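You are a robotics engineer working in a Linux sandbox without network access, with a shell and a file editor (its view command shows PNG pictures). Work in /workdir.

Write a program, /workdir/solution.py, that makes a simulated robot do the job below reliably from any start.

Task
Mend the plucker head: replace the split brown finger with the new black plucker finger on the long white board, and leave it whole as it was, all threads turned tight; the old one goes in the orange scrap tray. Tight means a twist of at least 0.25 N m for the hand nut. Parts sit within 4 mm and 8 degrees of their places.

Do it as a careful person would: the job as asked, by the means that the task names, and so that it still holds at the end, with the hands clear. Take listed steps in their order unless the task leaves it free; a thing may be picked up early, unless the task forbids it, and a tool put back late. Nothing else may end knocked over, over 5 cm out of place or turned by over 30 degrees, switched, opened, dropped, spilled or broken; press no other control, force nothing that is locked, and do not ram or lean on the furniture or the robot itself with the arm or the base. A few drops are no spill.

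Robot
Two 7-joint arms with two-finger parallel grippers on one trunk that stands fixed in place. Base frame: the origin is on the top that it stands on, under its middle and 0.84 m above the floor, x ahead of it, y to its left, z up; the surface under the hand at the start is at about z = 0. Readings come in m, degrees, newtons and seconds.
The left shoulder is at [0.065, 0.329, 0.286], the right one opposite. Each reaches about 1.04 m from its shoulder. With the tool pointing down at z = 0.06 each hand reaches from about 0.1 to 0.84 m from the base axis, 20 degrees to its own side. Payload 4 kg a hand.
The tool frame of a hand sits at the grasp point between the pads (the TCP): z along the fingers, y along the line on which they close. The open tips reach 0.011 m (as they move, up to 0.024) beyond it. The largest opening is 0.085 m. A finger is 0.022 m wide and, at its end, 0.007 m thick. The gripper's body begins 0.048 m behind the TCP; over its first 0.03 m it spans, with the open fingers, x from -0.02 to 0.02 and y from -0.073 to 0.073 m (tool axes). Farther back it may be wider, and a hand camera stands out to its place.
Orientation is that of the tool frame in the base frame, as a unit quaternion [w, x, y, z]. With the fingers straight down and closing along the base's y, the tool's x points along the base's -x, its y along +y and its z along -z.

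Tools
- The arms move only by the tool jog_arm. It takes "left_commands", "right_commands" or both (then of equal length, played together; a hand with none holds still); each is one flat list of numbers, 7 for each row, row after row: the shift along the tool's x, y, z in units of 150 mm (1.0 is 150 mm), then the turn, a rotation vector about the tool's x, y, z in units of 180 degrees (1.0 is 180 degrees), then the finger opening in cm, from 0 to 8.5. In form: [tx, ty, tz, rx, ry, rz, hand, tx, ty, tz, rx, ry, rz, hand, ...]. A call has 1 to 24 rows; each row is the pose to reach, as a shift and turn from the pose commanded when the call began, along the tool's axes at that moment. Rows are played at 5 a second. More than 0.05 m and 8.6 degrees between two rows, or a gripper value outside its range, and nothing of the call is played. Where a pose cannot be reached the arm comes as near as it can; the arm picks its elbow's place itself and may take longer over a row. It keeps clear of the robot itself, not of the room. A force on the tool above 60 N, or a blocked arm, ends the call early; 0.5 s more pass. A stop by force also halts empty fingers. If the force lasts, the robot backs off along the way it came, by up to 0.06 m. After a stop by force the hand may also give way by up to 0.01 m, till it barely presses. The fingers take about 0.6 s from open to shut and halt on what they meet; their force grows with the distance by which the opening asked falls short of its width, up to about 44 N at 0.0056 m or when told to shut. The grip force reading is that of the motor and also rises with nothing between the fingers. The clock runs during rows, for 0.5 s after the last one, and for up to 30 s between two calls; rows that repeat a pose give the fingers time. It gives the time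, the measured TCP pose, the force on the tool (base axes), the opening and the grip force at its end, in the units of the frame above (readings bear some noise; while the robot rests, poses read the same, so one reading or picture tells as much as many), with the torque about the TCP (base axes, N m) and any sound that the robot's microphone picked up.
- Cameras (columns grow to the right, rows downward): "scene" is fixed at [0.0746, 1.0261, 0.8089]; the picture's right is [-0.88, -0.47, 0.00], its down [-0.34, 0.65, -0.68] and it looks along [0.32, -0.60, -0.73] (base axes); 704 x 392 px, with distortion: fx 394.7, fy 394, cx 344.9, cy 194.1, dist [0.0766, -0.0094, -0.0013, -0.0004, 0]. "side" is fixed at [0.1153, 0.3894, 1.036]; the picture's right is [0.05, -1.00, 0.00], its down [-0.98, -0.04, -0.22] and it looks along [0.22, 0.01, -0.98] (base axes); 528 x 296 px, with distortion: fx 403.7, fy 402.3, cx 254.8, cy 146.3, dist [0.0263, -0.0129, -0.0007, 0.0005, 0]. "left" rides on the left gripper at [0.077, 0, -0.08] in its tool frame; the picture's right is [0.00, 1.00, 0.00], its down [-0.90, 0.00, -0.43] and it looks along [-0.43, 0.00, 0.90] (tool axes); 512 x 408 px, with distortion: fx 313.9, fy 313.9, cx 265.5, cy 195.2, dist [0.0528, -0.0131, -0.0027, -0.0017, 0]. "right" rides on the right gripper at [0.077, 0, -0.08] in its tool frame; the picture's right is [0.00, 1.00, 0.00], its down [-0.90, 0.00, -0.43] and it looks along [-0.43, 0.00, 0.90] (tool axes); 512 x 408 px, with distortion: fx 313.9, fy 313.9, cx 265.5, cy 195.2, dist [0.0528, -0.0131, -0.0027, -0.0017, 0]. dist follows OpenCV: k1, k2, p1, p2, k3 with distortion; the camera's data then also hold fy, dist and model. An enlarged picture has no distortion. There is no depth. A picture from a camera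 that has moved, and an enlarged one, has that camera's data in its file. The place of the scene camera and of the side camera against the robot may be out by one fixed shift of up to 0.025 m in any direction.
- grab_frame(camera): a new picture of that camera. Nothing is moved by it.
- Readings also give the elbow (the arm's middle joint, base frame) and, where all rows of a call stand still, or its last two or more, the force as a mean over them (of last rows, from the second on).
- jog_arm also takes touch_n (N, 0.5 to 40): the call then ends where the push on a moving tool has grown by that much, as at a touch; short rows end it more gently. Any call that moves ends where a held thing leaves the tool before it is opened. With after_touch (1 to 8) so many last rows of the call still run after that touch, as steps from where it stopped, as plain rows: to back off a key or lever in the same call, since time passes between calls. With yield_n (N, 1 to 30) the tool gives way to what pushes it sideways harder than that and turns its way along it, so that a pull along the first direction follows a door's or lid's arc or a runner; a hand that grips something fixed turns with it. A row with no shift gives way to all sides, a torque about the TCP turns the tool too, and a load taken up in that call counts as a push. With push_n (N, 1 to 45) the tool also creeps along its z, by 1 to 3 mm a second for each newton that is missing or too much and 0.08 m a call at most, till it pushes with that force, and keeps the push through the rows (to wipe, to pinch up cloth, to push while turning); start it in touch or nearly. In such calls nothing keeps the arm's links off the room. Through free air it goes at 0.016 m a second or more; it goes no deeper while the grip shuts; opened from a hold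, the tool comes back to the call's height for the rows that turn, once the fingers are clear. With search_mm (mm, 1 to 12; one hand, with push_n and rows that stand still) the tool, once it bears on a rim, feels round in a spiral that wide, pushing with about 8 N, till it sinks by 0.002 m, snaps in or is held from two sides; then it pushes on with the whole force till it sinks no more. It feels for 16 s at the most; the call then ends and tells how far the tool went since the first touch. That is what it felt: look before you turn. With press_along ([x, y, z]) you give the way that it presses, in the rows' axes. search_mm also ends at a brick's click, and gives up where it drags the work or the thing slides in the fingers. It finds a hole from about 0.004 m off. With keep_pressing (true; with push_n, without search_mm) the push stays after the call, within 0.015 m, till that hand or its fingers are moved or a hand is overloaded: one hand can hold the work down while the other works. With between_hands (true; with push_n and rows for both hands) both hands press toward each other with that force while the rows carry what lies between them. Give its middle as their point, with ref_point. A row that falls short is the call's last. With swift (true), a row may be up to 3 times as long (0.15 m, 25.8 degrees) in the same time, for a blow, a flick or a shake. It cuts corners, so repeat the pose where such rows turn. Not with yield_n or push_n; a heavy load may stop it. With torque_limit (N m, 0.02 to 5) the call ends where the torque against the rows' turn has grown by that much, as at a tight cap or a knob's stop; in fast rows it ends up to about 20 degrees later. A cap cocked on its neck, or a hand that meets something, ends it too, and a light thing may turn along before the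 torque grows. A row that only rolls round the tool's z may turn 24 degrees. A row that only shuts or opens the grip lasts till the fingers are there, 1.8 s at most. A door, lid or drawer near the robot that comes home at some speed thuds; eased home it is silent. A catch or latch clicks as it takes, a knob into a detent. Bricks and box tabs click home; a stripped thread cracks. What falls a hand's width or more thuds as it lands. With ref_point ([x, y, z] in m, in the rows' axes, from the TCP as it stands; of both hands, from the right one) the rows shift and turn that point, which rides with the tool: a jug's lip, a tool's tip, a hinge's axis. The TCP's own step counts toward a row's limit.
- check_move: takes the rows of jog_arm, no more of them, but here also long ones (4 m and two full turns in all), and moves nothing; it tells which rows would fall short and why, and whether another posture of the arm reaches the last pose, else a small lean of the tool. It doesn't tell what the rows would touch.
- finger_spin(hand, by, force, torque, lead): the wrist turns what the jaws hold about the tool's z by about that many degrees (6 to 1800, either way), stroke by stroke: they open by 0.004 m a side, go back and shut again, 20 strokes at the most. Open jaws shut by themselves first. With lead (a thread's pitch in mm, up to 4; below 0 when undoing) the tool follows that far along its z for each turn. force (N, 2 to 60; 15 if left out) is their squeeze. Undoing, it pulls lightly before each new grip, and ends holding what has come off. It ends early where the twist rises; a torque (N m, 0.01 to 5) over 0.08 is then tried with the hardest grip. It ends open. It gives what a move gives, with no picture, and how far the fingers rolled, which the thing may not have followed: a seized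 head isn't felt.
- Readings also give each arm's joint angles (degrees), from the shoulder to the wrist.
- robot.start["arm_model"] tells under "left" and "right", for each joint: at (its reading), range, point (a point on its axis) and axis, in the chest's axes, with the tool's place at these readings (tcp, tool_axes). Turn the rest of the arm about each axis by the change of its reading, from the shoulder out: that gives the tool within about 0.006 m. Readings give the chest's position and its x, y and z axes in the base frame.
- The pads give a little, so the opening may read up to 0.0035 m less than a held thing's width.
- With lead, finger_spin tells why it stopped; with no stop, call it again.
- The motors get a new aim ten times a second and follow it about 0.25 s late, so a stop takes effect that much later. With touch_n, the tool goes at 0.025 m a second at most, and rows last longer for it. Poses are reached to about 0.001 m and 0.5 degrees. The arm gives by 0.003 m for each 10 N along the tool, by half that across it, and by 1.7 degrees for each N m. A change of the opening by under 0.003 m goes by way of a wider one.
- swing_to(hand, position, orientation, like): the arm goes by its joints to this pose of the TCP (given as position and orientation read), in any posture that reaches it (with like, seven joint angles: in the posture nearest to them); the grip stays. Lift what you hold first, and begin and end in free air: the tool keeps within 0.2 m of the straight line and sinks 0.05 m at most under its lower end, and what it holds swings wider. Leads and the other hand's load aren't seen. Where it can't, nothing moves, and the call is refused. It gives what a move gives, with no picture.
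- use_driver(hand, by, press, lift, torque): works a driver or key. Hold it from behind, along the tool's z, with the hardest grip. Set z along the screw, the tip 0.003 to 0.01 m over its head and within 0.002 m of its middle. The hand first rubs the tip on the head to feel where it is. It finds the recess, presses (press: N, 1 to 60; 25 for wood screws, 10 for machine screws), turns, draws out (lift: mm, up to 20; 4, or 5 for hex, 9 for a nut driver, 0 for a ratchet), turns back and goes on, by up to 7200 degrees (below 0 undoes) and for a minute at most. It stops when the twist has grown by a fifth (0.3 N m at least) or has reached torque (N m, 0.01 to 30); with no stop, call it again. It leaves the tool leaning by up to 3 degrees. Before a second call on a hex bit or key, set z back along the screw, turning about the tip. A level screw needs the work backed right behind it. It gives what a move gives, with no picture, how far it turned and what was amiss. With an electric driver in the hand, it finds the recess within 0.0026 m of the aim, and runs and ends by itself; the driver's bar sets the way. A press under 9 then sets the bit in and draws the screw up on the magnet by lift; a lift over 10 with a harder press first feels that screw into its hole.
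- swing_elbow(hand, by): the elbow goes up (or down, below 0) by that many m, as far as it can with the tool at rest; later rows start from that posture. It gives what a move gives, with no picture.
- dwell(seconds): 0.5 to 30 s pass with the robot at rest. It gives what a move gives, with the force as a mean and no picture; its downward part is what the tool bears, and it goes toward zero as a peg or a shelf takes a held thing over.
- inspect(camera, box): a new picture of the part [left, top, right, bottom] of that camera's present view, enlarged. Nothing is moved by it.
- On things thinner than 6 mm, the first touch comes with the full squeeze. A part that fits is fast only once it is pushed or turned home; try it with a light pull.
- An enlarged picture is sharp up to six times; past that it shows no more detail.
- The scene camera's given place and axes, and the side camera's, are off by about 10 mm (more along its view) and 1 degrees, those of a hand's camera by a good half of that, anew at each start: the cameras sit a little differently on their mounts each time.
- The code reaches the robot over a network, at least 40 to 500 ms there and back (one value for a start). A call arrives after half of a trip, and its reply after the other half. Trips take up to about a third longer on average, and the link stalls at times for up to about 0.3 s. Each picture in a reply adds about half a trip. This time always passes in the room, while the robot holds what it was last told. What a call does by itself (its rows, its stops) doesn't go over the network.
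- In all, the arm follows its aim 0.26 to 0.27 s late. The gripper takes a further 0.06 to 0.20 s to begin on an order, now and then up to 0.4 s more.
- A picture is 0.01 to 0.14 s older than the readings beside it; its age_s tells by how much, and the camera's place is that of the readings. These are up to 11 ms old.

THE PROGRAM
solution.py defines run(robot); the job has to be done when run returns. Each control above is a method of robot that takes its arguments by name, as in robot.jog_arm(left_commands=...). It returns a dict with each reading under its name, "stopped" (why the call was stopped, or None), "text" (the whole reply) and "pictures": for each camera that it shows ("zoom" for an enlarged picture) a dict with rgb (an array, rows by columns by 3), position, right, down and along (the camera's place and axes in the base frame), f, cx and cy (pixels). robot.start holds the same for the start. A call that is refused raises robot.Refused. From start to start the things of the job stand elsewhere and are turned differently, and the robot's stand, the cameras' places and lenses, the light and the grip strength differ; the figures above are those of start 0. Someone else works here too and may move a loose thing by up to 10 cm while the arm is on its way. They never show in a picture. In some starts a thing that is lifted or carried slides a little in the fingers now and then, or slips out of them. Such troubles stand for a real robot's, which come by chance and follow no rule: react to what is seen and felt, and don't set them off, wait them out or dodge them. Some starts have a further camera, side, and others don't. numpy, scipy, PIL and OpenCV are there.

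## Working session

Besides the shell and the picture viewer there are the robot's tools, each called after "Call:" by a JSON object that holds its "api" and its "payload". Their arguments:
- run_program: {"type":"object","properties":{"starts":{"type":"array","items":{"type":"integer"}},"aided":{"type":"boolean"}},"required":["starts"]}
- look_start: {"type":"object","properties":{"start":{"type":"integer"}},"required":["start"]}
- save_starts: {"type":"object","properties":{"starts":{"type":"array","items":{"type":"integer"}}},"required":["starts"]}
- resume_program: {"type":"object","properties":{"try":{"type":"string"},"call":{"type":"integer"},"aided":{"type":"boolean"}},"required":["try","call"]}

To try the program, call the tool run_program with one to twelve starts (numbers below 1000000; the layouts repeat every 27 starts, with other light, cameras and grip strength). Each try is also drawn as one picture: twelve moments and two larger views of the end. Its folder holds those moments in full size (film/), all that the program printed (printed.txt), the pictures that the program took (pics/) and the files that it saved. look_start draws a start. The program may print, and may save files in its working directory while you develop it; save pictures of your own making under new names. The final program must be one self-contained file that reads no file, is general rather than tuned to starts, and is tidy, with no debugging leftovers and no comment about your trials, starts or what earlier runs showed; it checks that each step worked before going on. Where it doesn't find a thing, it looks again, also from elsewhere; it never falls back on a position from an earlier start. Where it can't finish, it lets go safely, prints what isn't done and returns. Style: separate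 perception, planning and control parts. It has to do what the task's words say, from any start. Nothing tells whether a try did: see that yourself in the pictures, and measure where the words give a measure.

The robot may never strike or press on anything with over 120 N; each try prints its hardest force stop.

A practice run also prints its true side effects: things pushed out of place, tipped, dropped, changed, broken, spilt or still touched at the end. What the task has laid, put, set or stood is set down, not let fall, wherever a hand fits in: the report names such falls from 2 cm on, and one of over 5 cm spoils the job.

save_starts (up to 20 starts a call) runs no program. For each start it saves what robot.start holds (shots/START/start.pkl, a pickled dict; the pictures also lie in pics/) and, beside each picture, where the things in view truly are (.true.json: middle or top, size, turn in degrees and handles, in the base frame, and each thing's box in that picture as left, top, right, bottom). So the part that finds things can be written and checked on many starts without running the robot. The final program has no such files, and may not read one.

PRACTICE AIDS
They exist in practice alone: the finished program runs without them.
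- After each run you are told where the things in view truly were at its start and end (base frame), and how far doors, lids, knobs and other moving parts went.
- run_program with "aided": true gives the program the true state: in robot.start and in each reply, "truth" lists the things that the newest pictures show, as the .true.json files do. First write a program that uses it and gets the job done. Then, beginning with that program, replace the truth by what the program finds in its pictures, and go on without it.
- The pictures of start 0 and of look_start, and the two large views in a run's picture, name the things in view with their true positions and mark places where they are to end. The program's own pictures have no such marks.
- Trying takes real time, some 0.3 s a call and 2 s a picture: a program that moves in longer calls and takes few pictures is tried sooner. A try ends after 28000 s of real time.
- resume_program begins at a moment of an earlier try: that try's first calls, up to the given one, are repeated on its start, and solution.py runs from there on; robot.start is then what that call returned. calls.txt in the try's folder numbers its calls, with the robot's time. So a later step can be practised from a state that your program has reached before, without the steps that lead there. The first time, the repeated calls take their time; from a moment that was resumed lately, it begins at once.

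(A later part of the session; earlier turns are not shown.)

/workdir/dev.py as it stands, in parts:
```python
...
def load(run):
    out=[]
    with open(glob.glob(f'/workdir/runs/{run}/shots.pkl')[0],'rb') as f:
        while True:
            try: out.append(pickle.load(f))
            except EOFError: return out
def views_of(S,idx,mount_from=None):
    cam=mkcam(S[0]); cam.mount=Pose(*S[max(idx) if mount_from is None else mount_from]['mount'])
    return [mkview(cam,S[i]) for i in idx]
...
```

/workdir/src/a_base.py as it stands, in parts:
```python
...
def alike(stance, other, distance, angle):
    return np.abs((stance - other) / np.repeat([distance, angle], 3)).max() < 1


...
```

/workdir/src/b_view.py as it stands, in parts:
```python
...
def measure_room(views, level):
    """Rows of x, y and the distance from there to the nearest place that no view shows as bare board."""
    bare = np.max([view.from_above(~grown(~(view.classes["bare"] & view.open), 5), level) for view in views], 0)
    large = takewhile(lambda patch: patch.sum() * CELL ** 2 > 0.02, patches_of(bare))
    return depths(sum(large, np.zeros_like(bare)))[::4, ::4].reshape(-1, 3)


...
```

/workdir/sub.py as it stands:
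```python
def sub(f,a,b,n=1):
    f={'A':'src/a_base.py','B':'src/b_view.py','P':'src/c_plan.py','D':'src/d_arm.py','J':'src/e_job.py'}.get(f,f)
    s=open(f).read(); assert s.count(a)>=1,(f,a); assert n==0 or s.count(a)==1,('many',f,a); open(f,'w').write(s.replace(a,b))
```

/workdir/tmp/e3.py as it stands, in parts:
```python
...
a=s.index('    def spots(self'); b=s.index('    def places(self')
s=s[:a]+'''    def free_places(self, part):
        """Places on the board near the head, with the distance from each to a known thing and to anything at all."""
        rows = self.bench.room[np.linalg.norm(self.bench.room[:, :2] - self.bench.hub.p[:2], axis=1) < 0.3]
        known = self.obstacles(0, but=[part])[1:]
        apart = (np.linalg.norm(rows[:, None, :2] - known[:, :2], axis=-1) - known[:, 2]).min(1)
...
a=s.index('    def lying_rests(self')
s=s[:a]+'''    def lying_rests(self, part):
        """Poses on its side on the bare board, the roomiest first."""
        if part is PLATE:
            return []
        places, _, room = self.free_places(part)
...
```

View /workdir/tmp/a.png

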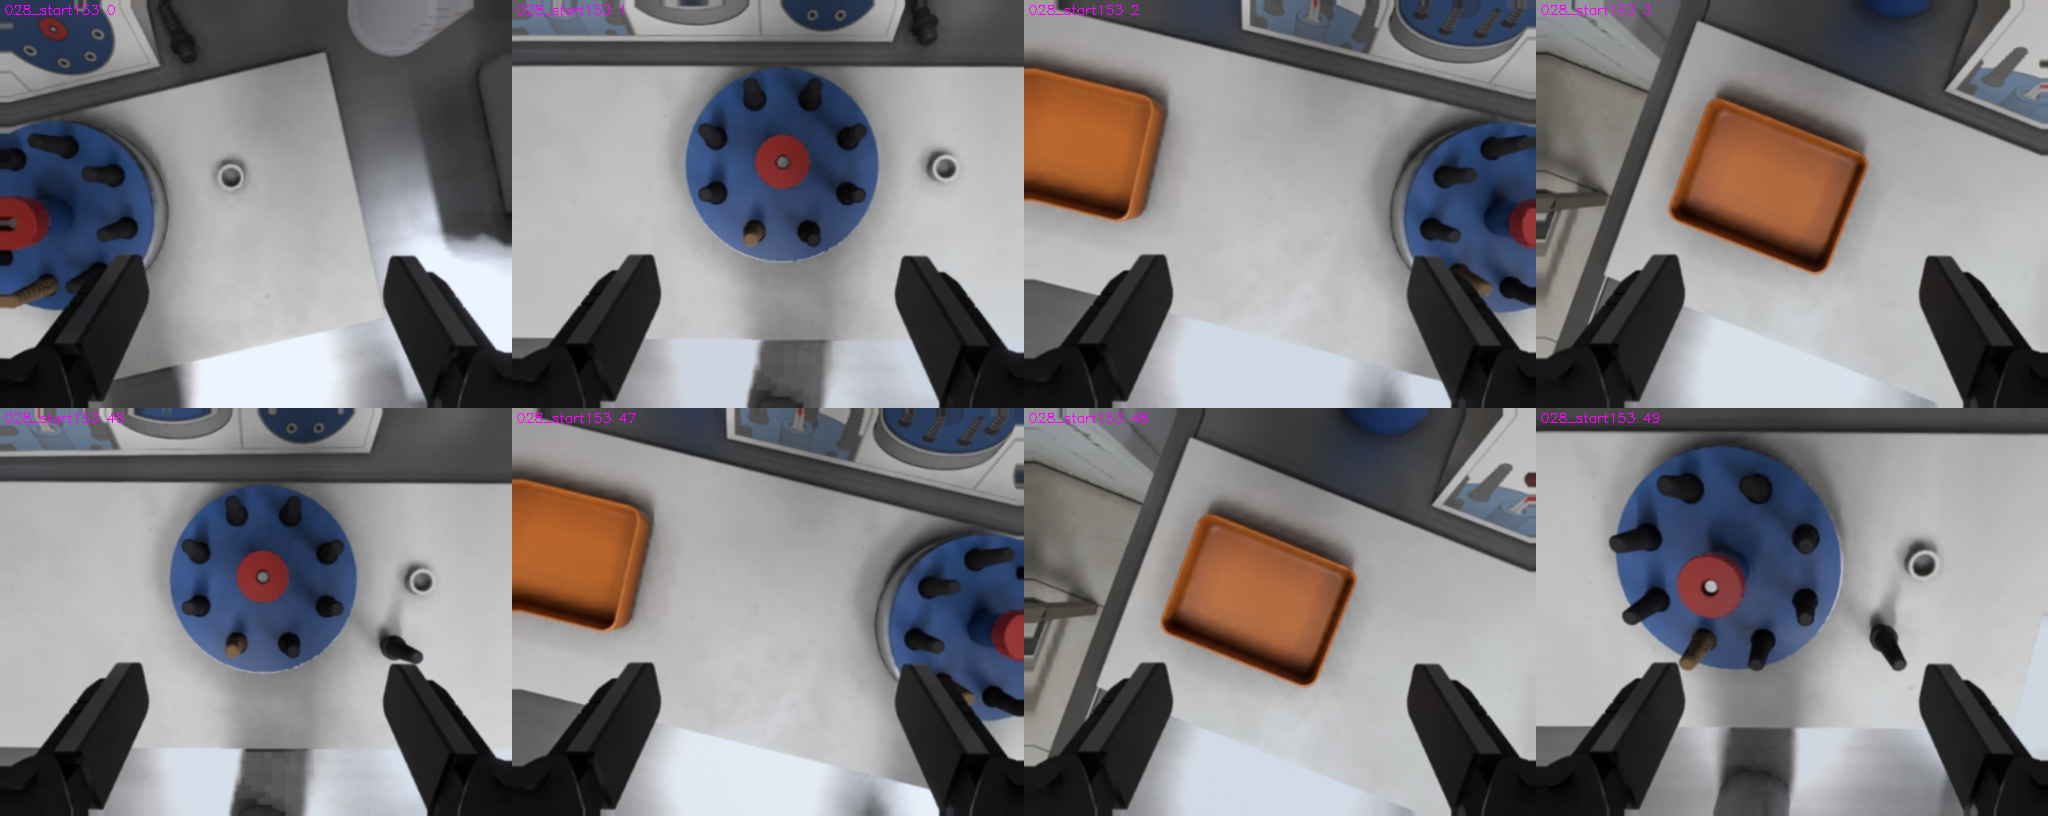

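```bash
cd /workdir; grep -n 'grasping  hand nut\|set_down\|find_part hand nut' runs/028_start153/log.txt | cut -c1-260 | head -14;  python3 - <<'E'
exec(open('dev.py').read())
S=load('028_start153')
V=views_of(S,[45,46,47,48])
room=measure_room(V,0.014)
g=room[:,2].reshape(50,110)
im=cv2.applyColorMap(np.clip(g*3000,0,255).astype(np.uint8)[::-1,::-1],cv2.COLORMAP_JET)
im=cv2.resize(im,None,fx=10,fy=10,interpolation=cv2.INTER_NEAREST)
cv2.imwrite('tmp/a.png',im)
for p in [(0.345,0.124),(0.25,0.08),(0.365,0.16),(0.28,0.1)]: print(p,room[np.argmin(np.linalg.norm(room[:,:2]-p,axis=1))]*1000)
E
```

```text
64:  > set_down [<[310.  550.   24.4] t98.0>150 s-30>, <[340.  550.   24.4] t98.0>150 s-30>, <[310.  550.   24.4] t98.0>120 s-60> ..30]
81:  > set_down [<[300.  190.   48.9] t0.0>0 s157>, <[260.  170.   48.9] t0.0>0 s157>, <[300.  140.   48.9] t0.0>0 s157> ..926]
117:   = find_part hand nut [v20, v21] <[370.1 330.2 103.4] t0.0>0 s157> 0.6200 -> [<[369.7 329.8 103.3] t0.0>0 s-1>] (0.1s)
159:  > set_down [<[270.  150.   24.4] t98.0>-90 s90>, <[270.  150.   24.4] t98.0>-120 s60>, <[390.  570.   24.4] t98.0>120 s-60> ..30]
197:   = find_part hand nut [v34, v35] <[370.5 329.8 103.4] t0.0>0 s157> 0.6200 -> [<[370.  330.  103.3] t0.0>0 s-2>] (0.1s)
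236:  > set_down [<[300.  190.   48.9] t0.0>0 s157>, <[260.  170.   48.9] t0.0>0 s157>, <[300.  140.   48.9] t0.0>0 s157> ..8]
281:   = find_part hand nut [v49, v50] <[370.1 330.1 103.4] t0.0>0 s158> 0.6200 -> [<[369.6 329.7 102.6] t0.0>0 s1>] (0.1s)
291:  = grasping  hand nut [<[290.  110.   28.4] t0.0>0 s158>, <[250.  120.   28.4] t0.0>0 s158>, <[330.  100.   28.4] t0.0>0 s158> ..5] 0 -> [370.1 330.1 113.4   0.   -0.   -7.2] (0.5s)
321:  > set_down [<[290.  110.   28.4] t0.0>0 s158>, <[250.  120.   28.4] t0.0>0 s158>, <[330.  100.   28.4] t0.0>0 s158> ..5]
368:   = find_part hand nut [v62, v63] <[290.  109.8  29. ] t0.4>-56 s128> 0.6200 -> [<[287.4 109.4  28.8] t0.0>0 s-56>] (0.1s)
388:  > set_down [<[310.  550.   33.9] t0.0>0 s157>, <[280.  510.   33.9] t0.0>0 s157>, <[280.  580.   33.9] t0.0>0 s157> ..4]
455:  > set_down [<[341.2 768.8  28.4] t98.0>-122 s58>, <[341.2 768.8  28.4] t98.0>-152 s28>, <[341.2 768.8  28.4] t98.0>-92 s88> ..25]
581:   = find_part hand nut [v97, v98] <[287.4 109.4  28.8] t0.0>0 s-56> 0.6200 -> [<[344.4 123.3  28.7] t0.0>0 s0>] (0.2s)
587:   = find_part hand nut [v99, v100] <[344.4 123.3  28.7] t0.0>0 s0> 0.6200 -> [<[345.1 123.4  30.2] t0.0>0 s-1>] (0.1s)
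(0.345, 0.124) [340.  120.   31.5]
(0.25, 0.08) [250.    80.    42.99]
(0.365, 0.16) [360. 160.   0.]
(0.28, 0.1) [280. 100.  60.]
```

View /workdir/tmp/a.png

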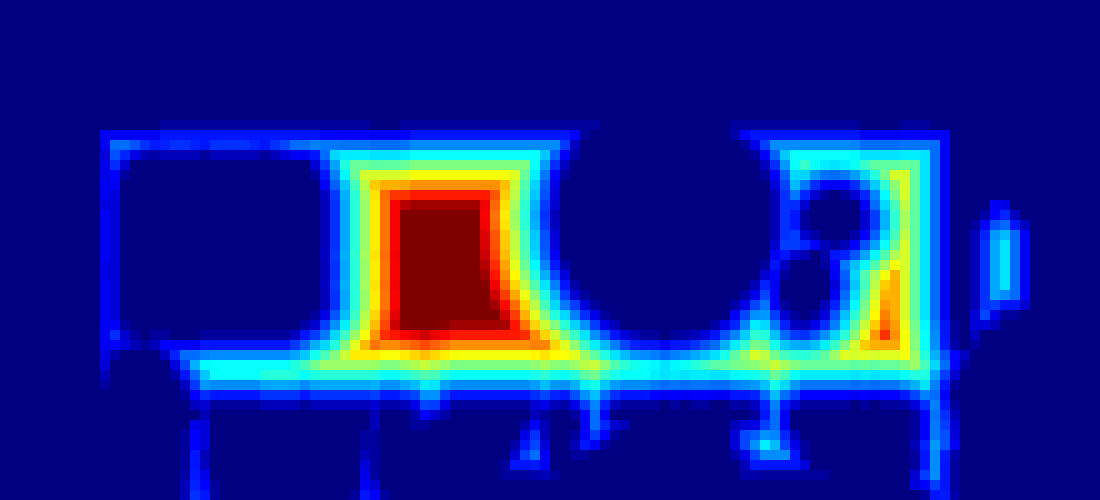

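```bash
cd /workdir; python3 - <<'E'
from sub import sub
sub('P','alike(stance, other, 0.008, 16)','alike(stance, other, 0.008, 35)')
E
cat runs/028_start90/printed.txt; cut -c1-210 runs/028_start90/log.txt | awk '/move_part hand nut in its place/{f=1} f' | grep -v 'swing_to\|get_ready\|LOOK' | head -110
```

```text
Putting the hand nut aside.
Putting the finger plate aside.
Putting the split finger in its place.
Putting the new finger in its place.
Putting the finger plate in its place.
Putting the hand nut in its place.
Putting the hand nut in its place.
The plucker head is mended.
 > move_part hand nut in its place
  = grasping  hand nut [<[370.1 329.8 104.4] t0.0>0 s158>] 0 -> None (0.0s)
  = grasping  hand nut [<[290.  150.   29.4] t0.0>0 s158>, <[250.  150.   29.4] t0.0>0 s158>, <[300.  110.   29.4] t0.0>0 s158> ..8] 60 -> [249.4 238.   39.3   6.8   7.4 -42.5] (0.3s)
  > grasp hand nut [249.4 238.   39.3   6.8   7.4 -42.5]
   #255 jog_arm 1  t 619.4 [274.3 283.5 138.4   3.6   7.1 -27.1] w 0.0526 F [0.2, 0.2, -0.1] J [  2  11 -14 133   6  44   6] 
   #256 jog_arm 3  t 620.8 [249.  238.8 140.4   6.9   7.3 -42.9] w 0.0526 F [-0.1, 0.1, -1.7] J [ 12  12 -20 133   9  46   4] 
   #257 jog_arm 2  t 622.2 [249.4 238.3  77.2   6.7   7.6 -42.6] w 0.0526 F [0.1, 1.0, 0.5] J [ 15  23 -17 138  16  31  -3] 
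   #259 jog_arm 10 {'touch_n': 3} t 625.2 [250.1 238.   38.8   6.7   7.6 -42.6] w 0.0526 F [0.8, 1.0, -0.1] J [ 20  30 -11 140  21  22  -8] 
   #260 jog_arm 1  t 626.1 [250.3 237.9  39.    6.5   7.6 -42.6] w 0.0526 F [-0.3, 0.3, 0.7] J [ 20  30 -11 140  21  22  -8] 
   #261 jog_arm 1  t 627.0 [248.8 237.9  40.    6.9   7.2 -42.5] w 0.0526 F [-0.5, -0.7, 0.4] J [ 21  30 -11 140  21  22  -9] 
   #262 jog_arm 1  t 627.9 [248.8 237.8  39.    6.9   7.3 -42.5] w 0.0526 F [0.1, 0.1, 0.2] J [ 21  30 -11 140  21  21  -9] 
   #263 jog_arm 1  t 629.6 [249.5 238.5  39.2   6.8   7.2 -42.4] w 0.0413 F [0.3, 0.3, -0.1] J [ 21  30 -11 140  21  22  -8] 
  > lift 0.0080
   #264 jog_arm 2 {'touch_n': 10} t 630.7 [248.8 238.3  47.4   6.8   7.2 -42.4] w 0.0413 F [0.6, 0.5, -0.1] J [ 20  28 -12 140  20  23  -8] 
   #265 jog_arm 2  t 631.8 [248.6 237.9  84.7   6.8   7.2 -42.4] w 0.0413 F [-0.3, -0.2, -0.3] J [ 16  21 -17 138  15  33  -3] 
   = check_grip hand nut <[0.2 0.  9.9] t170.1>-179 s-45> v73 -> <[0.8 0.  9. ] t170.1>-179 s-45> (0.0s)
     TRUE [([0.247, 0.24, 0.07], 1, 39.0)] was <[247.5 238.9  74.9] t0.0>37 s2> now <[248.  238.5  75.7] t0.0>43 s2>
  > set_down [<[290.  150.   29.4] t0.0>0 s158>, <[250.  150.   29.4] t0.0>0 s158>, <[300.  110.   29.4] t0.0>0 s158> ..8]
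   > bring [<[290.  150.   29.4] t0.0>0 s158>, <[250.  150.   29.4] t0.0>0 s158>, <[300.  110.   29.4] t0.0>0 s158> ..8]
    #267 jog_arm 3  t 634.4 [291.5 151.4  79.7   6.    8.  -37. ] w 0.0413 F [0.1, 0.0, -0.8] J [ 25  29 -17 123  11  40 -13] 
    = check_grip hand nut <[0.8 0.  9. ] t170.1>-179 s-45> v74 -> <[0.8 0.  9.1] t170.1>-179 s-45> (0.1s)
      TRUE [([0.289, 0.153, 0.066], 1, 44.0)] was <[290.8 151.9  70.7] t0.3>37 s8> now <[290.8 151.9  70.6] t0.3>37 s8>
    #269 jog_arm 1  t 635.9 [291.1 149.8  79.6   6.3   7.7 -36.9] w 0.0413 F [0.5, 1.0, -0.9] J [ 26  29 -16 123  12  40 -14] 
   #270 jog_arm 17 {'touch_n': 3} t 639.0 [290.3 148.6  39.3   6.3   7.7 -36.9] w 0.0413 F [-0.3, -0.2, 0.6] J [ 28  35 -14 125  14  32 -16] stopped in row 12 (left hand): the force on the tool changed by as mu
   > release
    #271 jog_arm 1  t 640.1 [290.3 148.6  39.3   6.3   7.7 -36.9] w 0.052 F [-0.3, 0.7, -0.4] J [ 28  35 -14 125  14  32 -16] 
    #272 jog_arm 2  t 641.2 [290.5 148.7  77.8   6.2   7.6 -37. ] w 0.052 F [0.2, 0.2, 0.3] J [ 26  29 -16 123  12  39 -14] 
 > take_stock
  > look_over_bench
    #273 jog_arm 2  t 642.4 [290.5 149.3 140.1   6.2   7.6 -37. ] w 0.052 F [-0.3, 0.3, 0.9] J [ 23  21 -19 119   8  51 -10] 
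    #274 jog_arm 3  t 643.9 [269.6 148.7 220.4   6.2   7.6 -37. ] w 0.052 F [0.0, -0.3, -0.1] J [ 22  11 -21 114   3  66  -8] 
   #276 jog_arm 1  t 647.4 [366.1 329.4 262.8  -0.  -22.3  -0.1] w 0.0852 F [-0.1, 0.5, 0.3] J [  0 -12   0 130   0  40   0] 
   #277 jog_arm 6  t 649.4 [315.9 135.4 243.4  -5.7 -23.  -13.6] w 0.0852 F [-0.5, -0.2, -0.3] J [  6  -7 -39 130  13  36 -41] 
   #279 jog_arm 6  t 652.4 [313.  329.2 242.5  -0.2 -23.8  -0.2] w 0.0852 F [-0.6, 0.1, 0.3] J [  5 -20   3 140   3  37  -3] 
   #281 jog_arm 6  t 654.6 [316.5 525.3 243.9   5.4 -23.8  12.9] w 0.0852 F [0.8, 0.0, 0.1] J [  8 -13  51 132  -4  35  34] 
   #283 jog_arm 6  t 657.5 [316.5 727.  240.8   8.4 -22.   20.8] w 0.0852 F [0.1, 0.8, -0.8] J [-19  27  70 108 -54  63  90] 
  = find_tray [v75, v76, v77 ..4] 0.0149 -> tray [341.2 768.8] 63 (0.1s)
  > check_head
   #286 jog_arm 3  t 665.5 [351.2 267.1 208.6   0.   -8.1  -1. ] w 0.0852 F [0.2, 0.0, 0.7] J [  4   1 -10 126   3  45 -15] 
   #288 jog_arm 4  t 667.5 [351.2 392.9 206.9  -0.3  -8.1  -0.6] w 0.0852 F [0.2, 0.5, -0.8] J [-11   1   4 127  -4  44  18] 
   = find_hub [v79, v80] <[370.1 329.8  14.9] t0.0>0 s158> True -> <[370.5 330.   14.9] t0.0>0 s158> (0.2s)
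     TRUE [([0.37, 0.33, 0.061], 0, -90.0)]
   = odd_sockets [v79, v80] <[370.5 330.   14.9] t0.0>0 s158> True -> [] (0.0s)
   = find_part finger plate [v79, v80] <[370.5 330.   69.9] t0.0>0 s158> 0.6200 -> [<[370.9 331.   70. ] t0.0>0 s158>] (0.3s)
     TRUE [([0.371, 0.331, 0.069], 0, -89.0)] match [np.float64(0.96)]
  > locate hand nut [v75, v76, v77 ..4]
   #290 jog_arm 9  t 670.9 [232.5 124.5 137.4  -4.9  -5.7 -39.3] w 0.0852 F [-0.2, -0.1, 0.3] J [ 26   8 -27 138  12  28 -24] 
   #292 jog_arm 4  t 672.7 [303.  207.4 137.6  -5.3  -6.5 -38.9] w 0.0852 F [0.8, -0.3, -0.7] J [  3   8 -23 138   3  26  11] 
   = find_part hand nut [v81, v82] <[289.7 149.1  30.2] t0.2>-123 s8> 0.6200 -> [<[288.5 149.7  30.3] t0.0>0 s-120>] (0.1s)
     TRUE [([0.289, 0.15, 0.025], 0, 44.0)] match [np.float64(0.97)]
 > locate hand nut
  #294 jog_arm 4  t 674.6 [232.7 125.2 136.   -4.8  -6.3 -38.9] w 0.0852 F [-0.3, -0.6, -0.5] J [ 28   8 -27 138  13  27 -27] 
  #296 jog_arm 4  t 676.5 [301.6 207.3 136.6  -5.1  -6.  -38.9] w 0.0852 F [0.3, 0.7, 0.0] J [  3   9 -23 138   3  27  11] 
  = find_part hand nut [v83, v84] <[288.5 149.7  30.3] t0.0>0 s-120> 0.6200 -> [<[288.8 149.8  30.6] t0.0>0 s-2>] (0.1s)
    TRUE [([0.289, 0.15, 0.025], 0, 44.0)] match [np.float64(0.97)]
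 > move_part hand nut in its place
  = grasping  hand nut [<[370.5 330.  104.4] t0.0>0 s158>] 0 -> [288.8 149.8  40.6   0.   -0.  -32.1] (0.4s)
  > grasp hand nut [288.8 149.8  40.6   0.   -0.  -32.1]
   #298 jog_arm 1  t 678.4 [301.6 207.5 136.4  -5.1  -6.  -38.9] w 0.0516 F [-0.1, -0.4, 0.7] J [  3   9 -23 138   3  26  10] 
   #299 jog_arm 3  t 680.5 [288.4 150.6  76.    0.2  -0.3 -32.2] w 0.0516 F [0.1, -0.2, 0.2] J [ 30  24 -10 133  11  24 -17] 
   #300 jog_arm 1  t 682.2 [288.1 149.5  75.8  -0.2   0.2 -32.2] w 0.0516 F [-0.2, -0.2, -0.3] J [ 29  24 -11 133  10  24 -16] 
   #302 jog_arm 9 {'touch_n': 3} t 685.0 [287.7 150.1  41.1  -0.2   0.2 -32.2] w 0.0516 F [-0.8, 0.4, -0.6] J [ 32  30  -7 135  12  16 -18] 
   #303 jog_arm 1  t 686.0 [288.8 149.6  40.   -0.1  -0.2 -32.3] w 0.0516 F [-0.9, -0.6, -1.0] J [ 33  30  -7 135  13  16 -19] 
   #304 jog_arm 1  t 687.8 [288.8 149.7  40.7   0.2  -0.3 -32.3] w 0.0408 F [-0.5, 0.2, 0.1] J [ 33  30  -6 135  13  16 -19] 
  > lift 0.0080
   #305 jog_arm 2 {'touch_n': 10} t 688.9 [288.5 149.8  49.    0.2  -0.3 -32.2] w 0.0408 F [0.8, 0.0, -0.9] J [ 33  28  -7 135  12  18 -19] 
   #306 jog_arm 1  t 689.8 [288.3 150.2  80.4   0.2  -0.3 -32.3] w 0.0408 F [0.3, -0.7, -0.8] J [ 30  23 -10 133  10  25 -17] 
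   = check_grip hand nut <[-0.1  0.  10.1] t179.7>-61 s-30> v86 -> <[ 1.   0.  10.8] t179.7>-61 s-30> (0.0s)
     TRUE [([0.288, 0.15, 0.065], 0, 44.0)] was <[288.3 150.3  70.3] t0.0>2 s-2> now <[289.1 149.7  69.6] t0.0>9 s-2>
  > insert 0.0090
   > bring [<[370.5 330.  104.4] t0.0>0 s158>]
    #308 jog_arm 3  t 691.5 [288.8 150.2 168.5   0.   -0.3 -32.2] w 0.0408 F [1.0, 0.0, -0.5] J [ 26  10 -14 125   4  45 -10] 
    #309 jog_arm 6  t 693.4 [371.4 330.2 168.7   0.    0.1  -7.5] w 0.0408 F [-0.1, 0.0, -1.0] J [  0  12   1 122   0  46   8] 
    = check_grip hand nut <[ 1.   0.  10.8] t179.7>-61 s-30> v87 -> <[ 1.2  0.  10.6] t179.7>-61 s-30> (0.0s)
      TRUE [([0.371, 0.33, 0.153], 1, 69.0)] was <[372.3 330.  157.9] t0.4>40 s23> now <[372.5 330.  158.1] t0.4>40 s23>
    #311 jog_arm 1  t 694.8 [369.4 329.6 168.5   0.3  -0.5  -7.5] w 0.0408 F [0.2, -1.0, -0.7] J [  1  11   1 123   0  45   7] 
   #312 jog_arm 8 {'touch_n': 4} t 697.0 [368.6 329.4 137.1   0.3  -0.4  -7.5] w 0.0408 F [-0.1, -0.5, -0.9] J [  1  15   1 126   0  38   7] 
   #313 jog_arm 1  t 697.9 [369.1 331.1 137.2   0.3  -0.4  -7. ] w 0.0408 F [0.5, -0.3, -1.2] J [  1  15   1 126   0  38   7] 
   #314 jog_arm 1  t 698.8 [368.9 329.6 137.3   0.1  -0.   -7.6] w 0.0408 F [0.9, 0.8, -0.4] J [  1  15   1 126   0  39   8] 
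   #315 jog_arm 6 {'touch_n': 4} t 700.6 [369.9 329.8 124.8   0.2  -0.1  -7.5] w 0.0404 F [-0.3, -0.5, 1.0] J [  1  17   1 127   0  36   8] stopped in row 5 (left hand): the force on the tool changed by as much
  > start_thread
   #316 jog_arm 13 {'push_n': 5, 'torque_limit': 0.3} t 704.0 [370.  329.8 124.4   0.4  -0.3 -97.2] w 0.0404 F [1.5, 1.6, 5.2] J [-18  19 -22 126  12  37  84] 
   #317 jog_arm 13 {'push_n': 5, 'torque_limit': 0.3} t 707.3 [ 370.   329.6  124.1    0.1   -0.1 -187.5] w 0.0404 F [1.1, 1.8, 5.3] J [-37  25 -48 126  28  41 157] 
   #318 jog_arm 4 {'touch_n': 7} t 708.8 [ 370.1  329.6  124.1    0.1   -0.  -187.5] w 0.0404 F [0.7, 1.1, 0.1] J [-37  25 -48 125  28  41 157] stopped in row 4 (left hand): the force on the tool changed by as 
  > tighten
   #319 finger_spin  {'by': 1800, 'torque': 0.45} t 772.6 [ 369.9  330.   121.4   -0.5   -0.5 -247.4] w 0.06 F [-0.9, -0.4, 0.2] J [-52  61 -95 126  64  77 175] 
   #320 finger_spin  {'by': 1800, 'torque': 0.45} t 834.7 [ 369.7  329.6  118.1   -0.3   -0.5 -237.4] w 0.06 F [-0.6, 0.2, 0.3] J [-52  49 -83 126  58  62 174] 
   #321 finger_spin  {'by': 1800, 'torque': 0.45} t 892.0 [ 369.8  329.9  115.7    0.1   -0.5 -160.2] w 0.0594 F [-1.1, -0.7, 0.9] J [-50  40 -73 126  51  52 105] the twist at the wrist rose to the torque asked
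  #322 jog_arm 1  t 892.9 [ 368.7  330.4  147.8    0.1   -0.6 -160.2] w 0.0594 F [0.4, 0.1, -0.1] J [-54  37 -78 124  46  57 110] 
 > take_stock
  > look_over_bench
    #323 jog_arm 3  t 894.2 [ 313.3  329.4  220.7    0.    -0.8 -160.2] w 0.0594 F [0.5, -0.4, 0.4] J [ -74   30 -102  124   33   66  116] 
   #326 jog_arm 1  t 903.0 [365.9 328.4 262.5   0.1 -22.    0.1] w 0.0852 F [-0.5, -0.4, 0.2] J [ -1 -12  -1 130   0  40   0] 
   #327 jog_arm 6  t 905.0 [314.3 136.1 244.2  -5.7 -23.3 -13.7] w 0.0852 F [-0.4, -1.0, 0.8] J [  5  -8 -40 130  12  36 -40] 
   #329 jog_arm 6  t 907.3 [312.8 330.9 242.1  -0.5 -24.2  -0.2] w 0.0852 F [-1.0, 0.5, 0.1] J [  4 -21   4 140   2  36  -1] 
   #331 jog_arm 6  t 909.5 [317.4 525.4 243.1   5.4 -23.1  12.9] w 0.0852 F [0.6, 0.0, -0.2] J [  6 -12  49 132  -5  36  34] 
   #333 jog_arm 6  t 912.3 [317.  726.3 243.7   8.6 -22.7  20.9] w 0.0852 F [-0.1, 0.4, 0.1] J [-20  25  67 108 -52  61  89] 
  = find_tray [v88, v89, v90 ..4] 0.0149 -> tray [341.1 769.7] 64 (0.0s)
  > check_head
   #336 jog_arm 3  t 919.6 [351.  266.  208.5  -0.3  -7.9  -1. ] w 0.0852 F [0.3, 1.0, 0.2] J [  4   1 -10 126   2  45 -14] 
   #338 jog_arm 4  t 921.6 [351.3 394.7 208.3  -0.4  -7.9  -1. ] w 0.0852 F [0.0, 0.0, 0.5] J [-11   1   5 126  -4  45  19] 
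   = find_hub [v92, v93] <[370.5 330.   14.9] t0.0>0 s158> True -> <[370.  330.1  14.9] t0.0>0 s157> (0.2s)
     TRUE [([0.37, 0.33, 0.061], 0, -90.0)]
   = odd_sockets [v92, v93] <[370.  330.1  14.9] t0.0>0 s157> True -> [] (0.0s)
   = find_part finger plate [v92, v93] <[370.  330.1  69.9] t0.0>0 s157> 0.6200 -> [<[370.4 331.2  69.7] t0.0>0 s158>] (0.6s)
     TRUE [([0.37, 0.331, 0.069], 0, -90.0)] match [np.float64(0.98)]
   = find_part hand nut [v92, v93] <[370.  330.1 104.4] t0.0>0 s157> 0.6200 -> [<[369.5 330.2 103.5] t0.0>0 s-1>] (0.1s)
     TRUE [([0.37, 0.33, 0.1], 0, 29.0)] match [np.float64(0.93)]
 > recover
  #340 jog_arm 1  t 923.8 [351.4 394.1 208.   -0.3  -8.3  -1. ] w 0.0852 F [-0.2, 0.6, 0.1] J [-11   1   5 127  -4  44  19] 
```

```bash
cd /workdir; nproc; cat tmp/f5.py; cat tmp/batch.sh; for s in 52 72 55 59 45 51 60 74; do echo "== $s"; cut -c1-170 tmp/fk/$s.txt | tail -22; done
```

```text
2
# random drops in the fake: f5.py seed ...
exec(open('dev.py').read()); exec(open('fake.py').read())
import os,io,contextlib
seed=int(sys.argv[1]); os.makedirs(f'runs/fake_{seed}',exist_ok=True); os.chdir(f'runs/fake_{seed}'); exec(open('/workdir/suffix.py').read()); os.chdir('/workdir')
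L={0:(.299,.186),1:(.477,.182),3:(.414,.153),5:(.429,.091),7:(.229,.341),9:(.286,.132),14:(.451,.205),17:(.455,.112),19:(.417,.468),20:(.247,.202),22:(.218,.397),25:(.219,.318),26:(.273,.454),11:(.537,.167),18:(.538,.183)}
rng=np.random.default_rng(seed); k=rng.choice(list(L)); DEV_SETBACKS=14
sp=NEW.resting(np.r_[L[k],0],attitude(98,0)) if k in (11,18) else Pose(np.r_[L[k],.049])
st=dict(part=None,left=0,n=0,drops=0)
def hook(s):
    if s.held is not st['part']: st.update(part=s.held,n=0,left=rng.uniform(0.02,0.3) if s.held and rng.random()<0.6 and st['drops']<4 else 9)
    if s.held and not (s.held is NUT and s.turns>0) and not s.world.fitted(s.held,above=s.held.entry):
        p=s.tool.p
        if 'p' in st and st['n']: st['left']-=np.linalg.norm(p-st['p'])
        st['p']=p; st['n']+=1
        if st['left']<0: print('   (at',s.world.parts[s.held].p*1000,')'); s.drop(vel=s.vel); st['drops']+=1; return True
r=Fake(k,sp,hook); t=time.time(); run(r); print('RESULT',seed,k,r.verdict(),round(time.time()-t))
#!/bin/bash
cd /workdir; rm -rf tmp/snap; mkdir -p tmp/snap; cp -r src tmp/snap/
seq $1 $2 | SRC=/workdir/tmp/snap/src OMP_NUM_THREADS=1 xargs -P 2 -I{} sh -c 'python3 tmp/f5.py {} > tmp/fk/{}.txt 2>&1'
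== 52
Putting the new finger aside.
   (at [505.7 183.  166.5] )
   -- dropped new finger [502.3 190.4  10.6] 98
Setback: the new finger slipped out of the jaws.
Putting the new finger aside.
Setback: there is no way to take hold of the new finger.
Putting the new finger aside.
Setback: there is no way to take hold of the new finger.
Putting the new finger aside.
Setback: there is no way to take hold of the new finger.
Putting the new finger aside.
Setback: there is no way to take hold of the new finger.
Putting the new finger aside.
Setback: there is no way to take hold of the new finger.
Not done: the split finger is not in the tray; the new finger is not fitted.
RESULT 52 18 {'ok': False, 't': 208, 'calls': 98, 'pics': 57, 'warn': []} 108
== 72
Putting the new finger aside.
   (at [538.  183.  103.2] )
   -- dropped new finger [538.3 181.5  10.6] 98
Setback: the new finger slipped out of the jaws.
Putting the new finger aside.
   (at [402.  383.3 227.8] )
   -- dropped new finger [335.3 356.8  63.6] 98
Setback: the new finger slipped out of the jaws.
Putting the new finger aside.
Setback: there is no way to take hold of the new finger.
Putting the new finger aside.
Setback: there is no way to take hold of the new finger.
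Putting the new finger aside.
Setback: there is no way to take hold of the new finger.
Putting the new finger aside.
Setback: there is no way to take hold of the new finger.
Not done: the split finger is not in the tray; the new finger is not fitted.
RESULT 72 18 {'ok': False, 't': 213, 'calls': 99, 'pics': 55, 'warn': []} 122
== 55
   -- dropped new finger [279.4 542.3  24.6] 98
Setback: the new finger slipped out of the jaws.
Putting the new finger aside.
Putting the hand nut aside.
Putting the finger plate aside.
Putting the split finger in its place.
   (at [313.1 424.7 169.1] )
   -- dropped split finger [297.7 478.1  26. ] 93
Setback: the split finger slipped out of the jaws.
Putting the split finger in its place.
   (at [313.9 571.4 125. ] )
   -- dropped split finger [325.5 620.2  27. ] 90
Setback: the split finger slipped out of the jaws.
Putting the split finger in its place.
   (at [330.6 669.6 101.2] )
   -- dropped split finger [319.1 675.9  24.6] 98
Setback: the split finger slipped out of the jaws.
Putting the new finger in its place.
Putting the finger plate in its place.
Putting the hand nut in its place.
The plucker head is mended.
RESULT 55 18 {'ok': False, 't': 972, 'calls': 316, 'pics': 144, 'warn': []} 86
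== 59
   (at [346.2 434.8 162.4] )
   -- dropped finger plate [346.1 462.6  81.2] 33
Setback: the finger plate slipped out of the jaws.
Putting the finger plate aside.
   (at [340.8 479.9 133. ] )
   -- dropped finger plate [341.3 487.6  74.8] 28
Setback: the finger plate slipped out of the jaws.
Putting the finger plate aside.
Putting the split finger in its place.
   (at [323.5 551.7 171.1] )
   -- dropped split finger [330.5 676.9  24.6] 98
Setback: the split finger slipped out of the jaws.
Putting the new finger in its place.
Putting the finger plate in its place.
   (at [329.4 508.1 162.3] )
   -- dropped finger plate [333.1 501.   49.4] 10
Setback: the finger plate slipped out of the jaws.
Putting the finger plate aside.
Putting the finger plate in its place.
Putting the hand nut in its place.
The plucker head is mended.
RESULT 59 25 {'ok': False, 't': 875, 'calls': 272, 'pics': 125, 'warn': []} 72
== 45
Putting the new finger aside.
Putting the hand nut aside.
   (at [342.  227.4 155.9] )
   -- dropped hand nut [330.3 195.2  31.4] 147
Setback: the hand nut slipped out of the jaws.
Putting the finger plate aside.
Putting the split finger in its place.
   settles from [339.8 769.   44.6] 55 to [326.9 762.6  28.6] 98
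Putting the new finger in its place.
Setback: the new finger is stuck.
Putting the new finger in its place.
Setback: the new finger is stuck.
Putting the new finger in its place.
Setback: the new finger is stuck.
Putting the new finger in its place.
Setback: the new finger is stuck.
Putting the new finger in its place.
Setback: the new finger is stuck.
Putting the new finger in its place.
Setback: the new finger is stuck.
Not done: the new finger is not fitted; the plate is not on; the nut is not tight.
RESULT 45 11 {'ok': False, 't': 814, 'calls': 336, 'pics': 157, 'warn': []} 180
== 51
Putting the hand nut aside.
   (at [337.9 278.  155.9] )
   -- dropped hand nut [331.8 289.6  74.6] 62
Setback: the hand nut slipped out of the jaws.
Putting the hand nut aside.
   (at [324.7 443.9 156. ] )
   -- dropped hand nut [298.4 519.6  21.5] 180
Setback: the hand nut slipped out of the jaws.
Putting the finger plate aside.
Setback: there is no way to take hold of the finger plate.
Putting the finger plate aside.
Setback: there is no way to take hold of the finger plate.
Putting the finger plate aside.
Setback: there is no way to take hold of the finger plate.
Putting the finger plate aside.
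Setback: there is no way to take hold of the finger plate.
Not done: the split finger is not in the tray; the new finger is not fitted; the nut is not tight.
RESULT 51 9 {'ok': False, 't': 381, 'calls': 99, 'pics': 53, 'warn': []} 39
== 60
Putting the hand nut aside.
   (at [367.7 326.5 155.2] )
   -- dropped hand nut [341.5 297.   68.3] 156
Setback: the hand nut slipped out of the jaws.
Putting the hand nut aside.
Putting the hand nut aside.
Setback: there is no way to take hold of the hand nut.
Putting the hand nut aside.
Setback: there is no way to take hold of the hand nut.
Putting the hand nut aside.
Setback: there is no way to take hold of the hand nut.
Putting the hand nut aside.
Setback: there is no way to take hold of the hand nut.
Putting the hand nut aside.
Setback: there is no way to take hold of the hand nut.
Putting the hand nut aside.
Setback: there is no way to take hold of the hand nut.
Not done: the split finger is not in the tray; the new finger is not fitted; the plate is not on; the nut is not tight.
RESULT 60 3 {'ok': False, 't': 459, 'calls': 139, 'pics': 76, 'warn': []} 87
== 74
   (at [279.8 190.2 137.5] )
   -- dropped hand nut [260.6 179.   28.5] 0
Setback: the hand nut slipped out of the jaws.
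Putting the finger plate aside.
Putting the split finger in its place.
   (at [314.1 436.2 169.3] )
   -- dropped split finger [280.2 477.2  28.3] 99
Setback: the split finger slipped out of the jaws.
Putting the split finger in its place.
   (at [316.2 647.6 104.7] )
   -- dropped split finger [321.4 672.   24.6] 98
Setback: the split finger slipped out of the jaws.
Putting the split finger in its place.
Setback: there is no way to take hold of the split finger.
Putting the split finger in its place.
Setback: there is no way to take hold of the split finger.
Putting the split finger in its place.
Setback: there is no way to take hold of the split finger.
Putting the split finger in its place.
Setback: there is no way to take hold of the split finger.
Not done: the split finger is not in the tray; the new finger is not fitted; the plate is not on; the nut is not tight.
RESULT 74 3 {'ok': False, 't': 502, 'calls': 166, 'pics': 86, 'warn': []} 177
```

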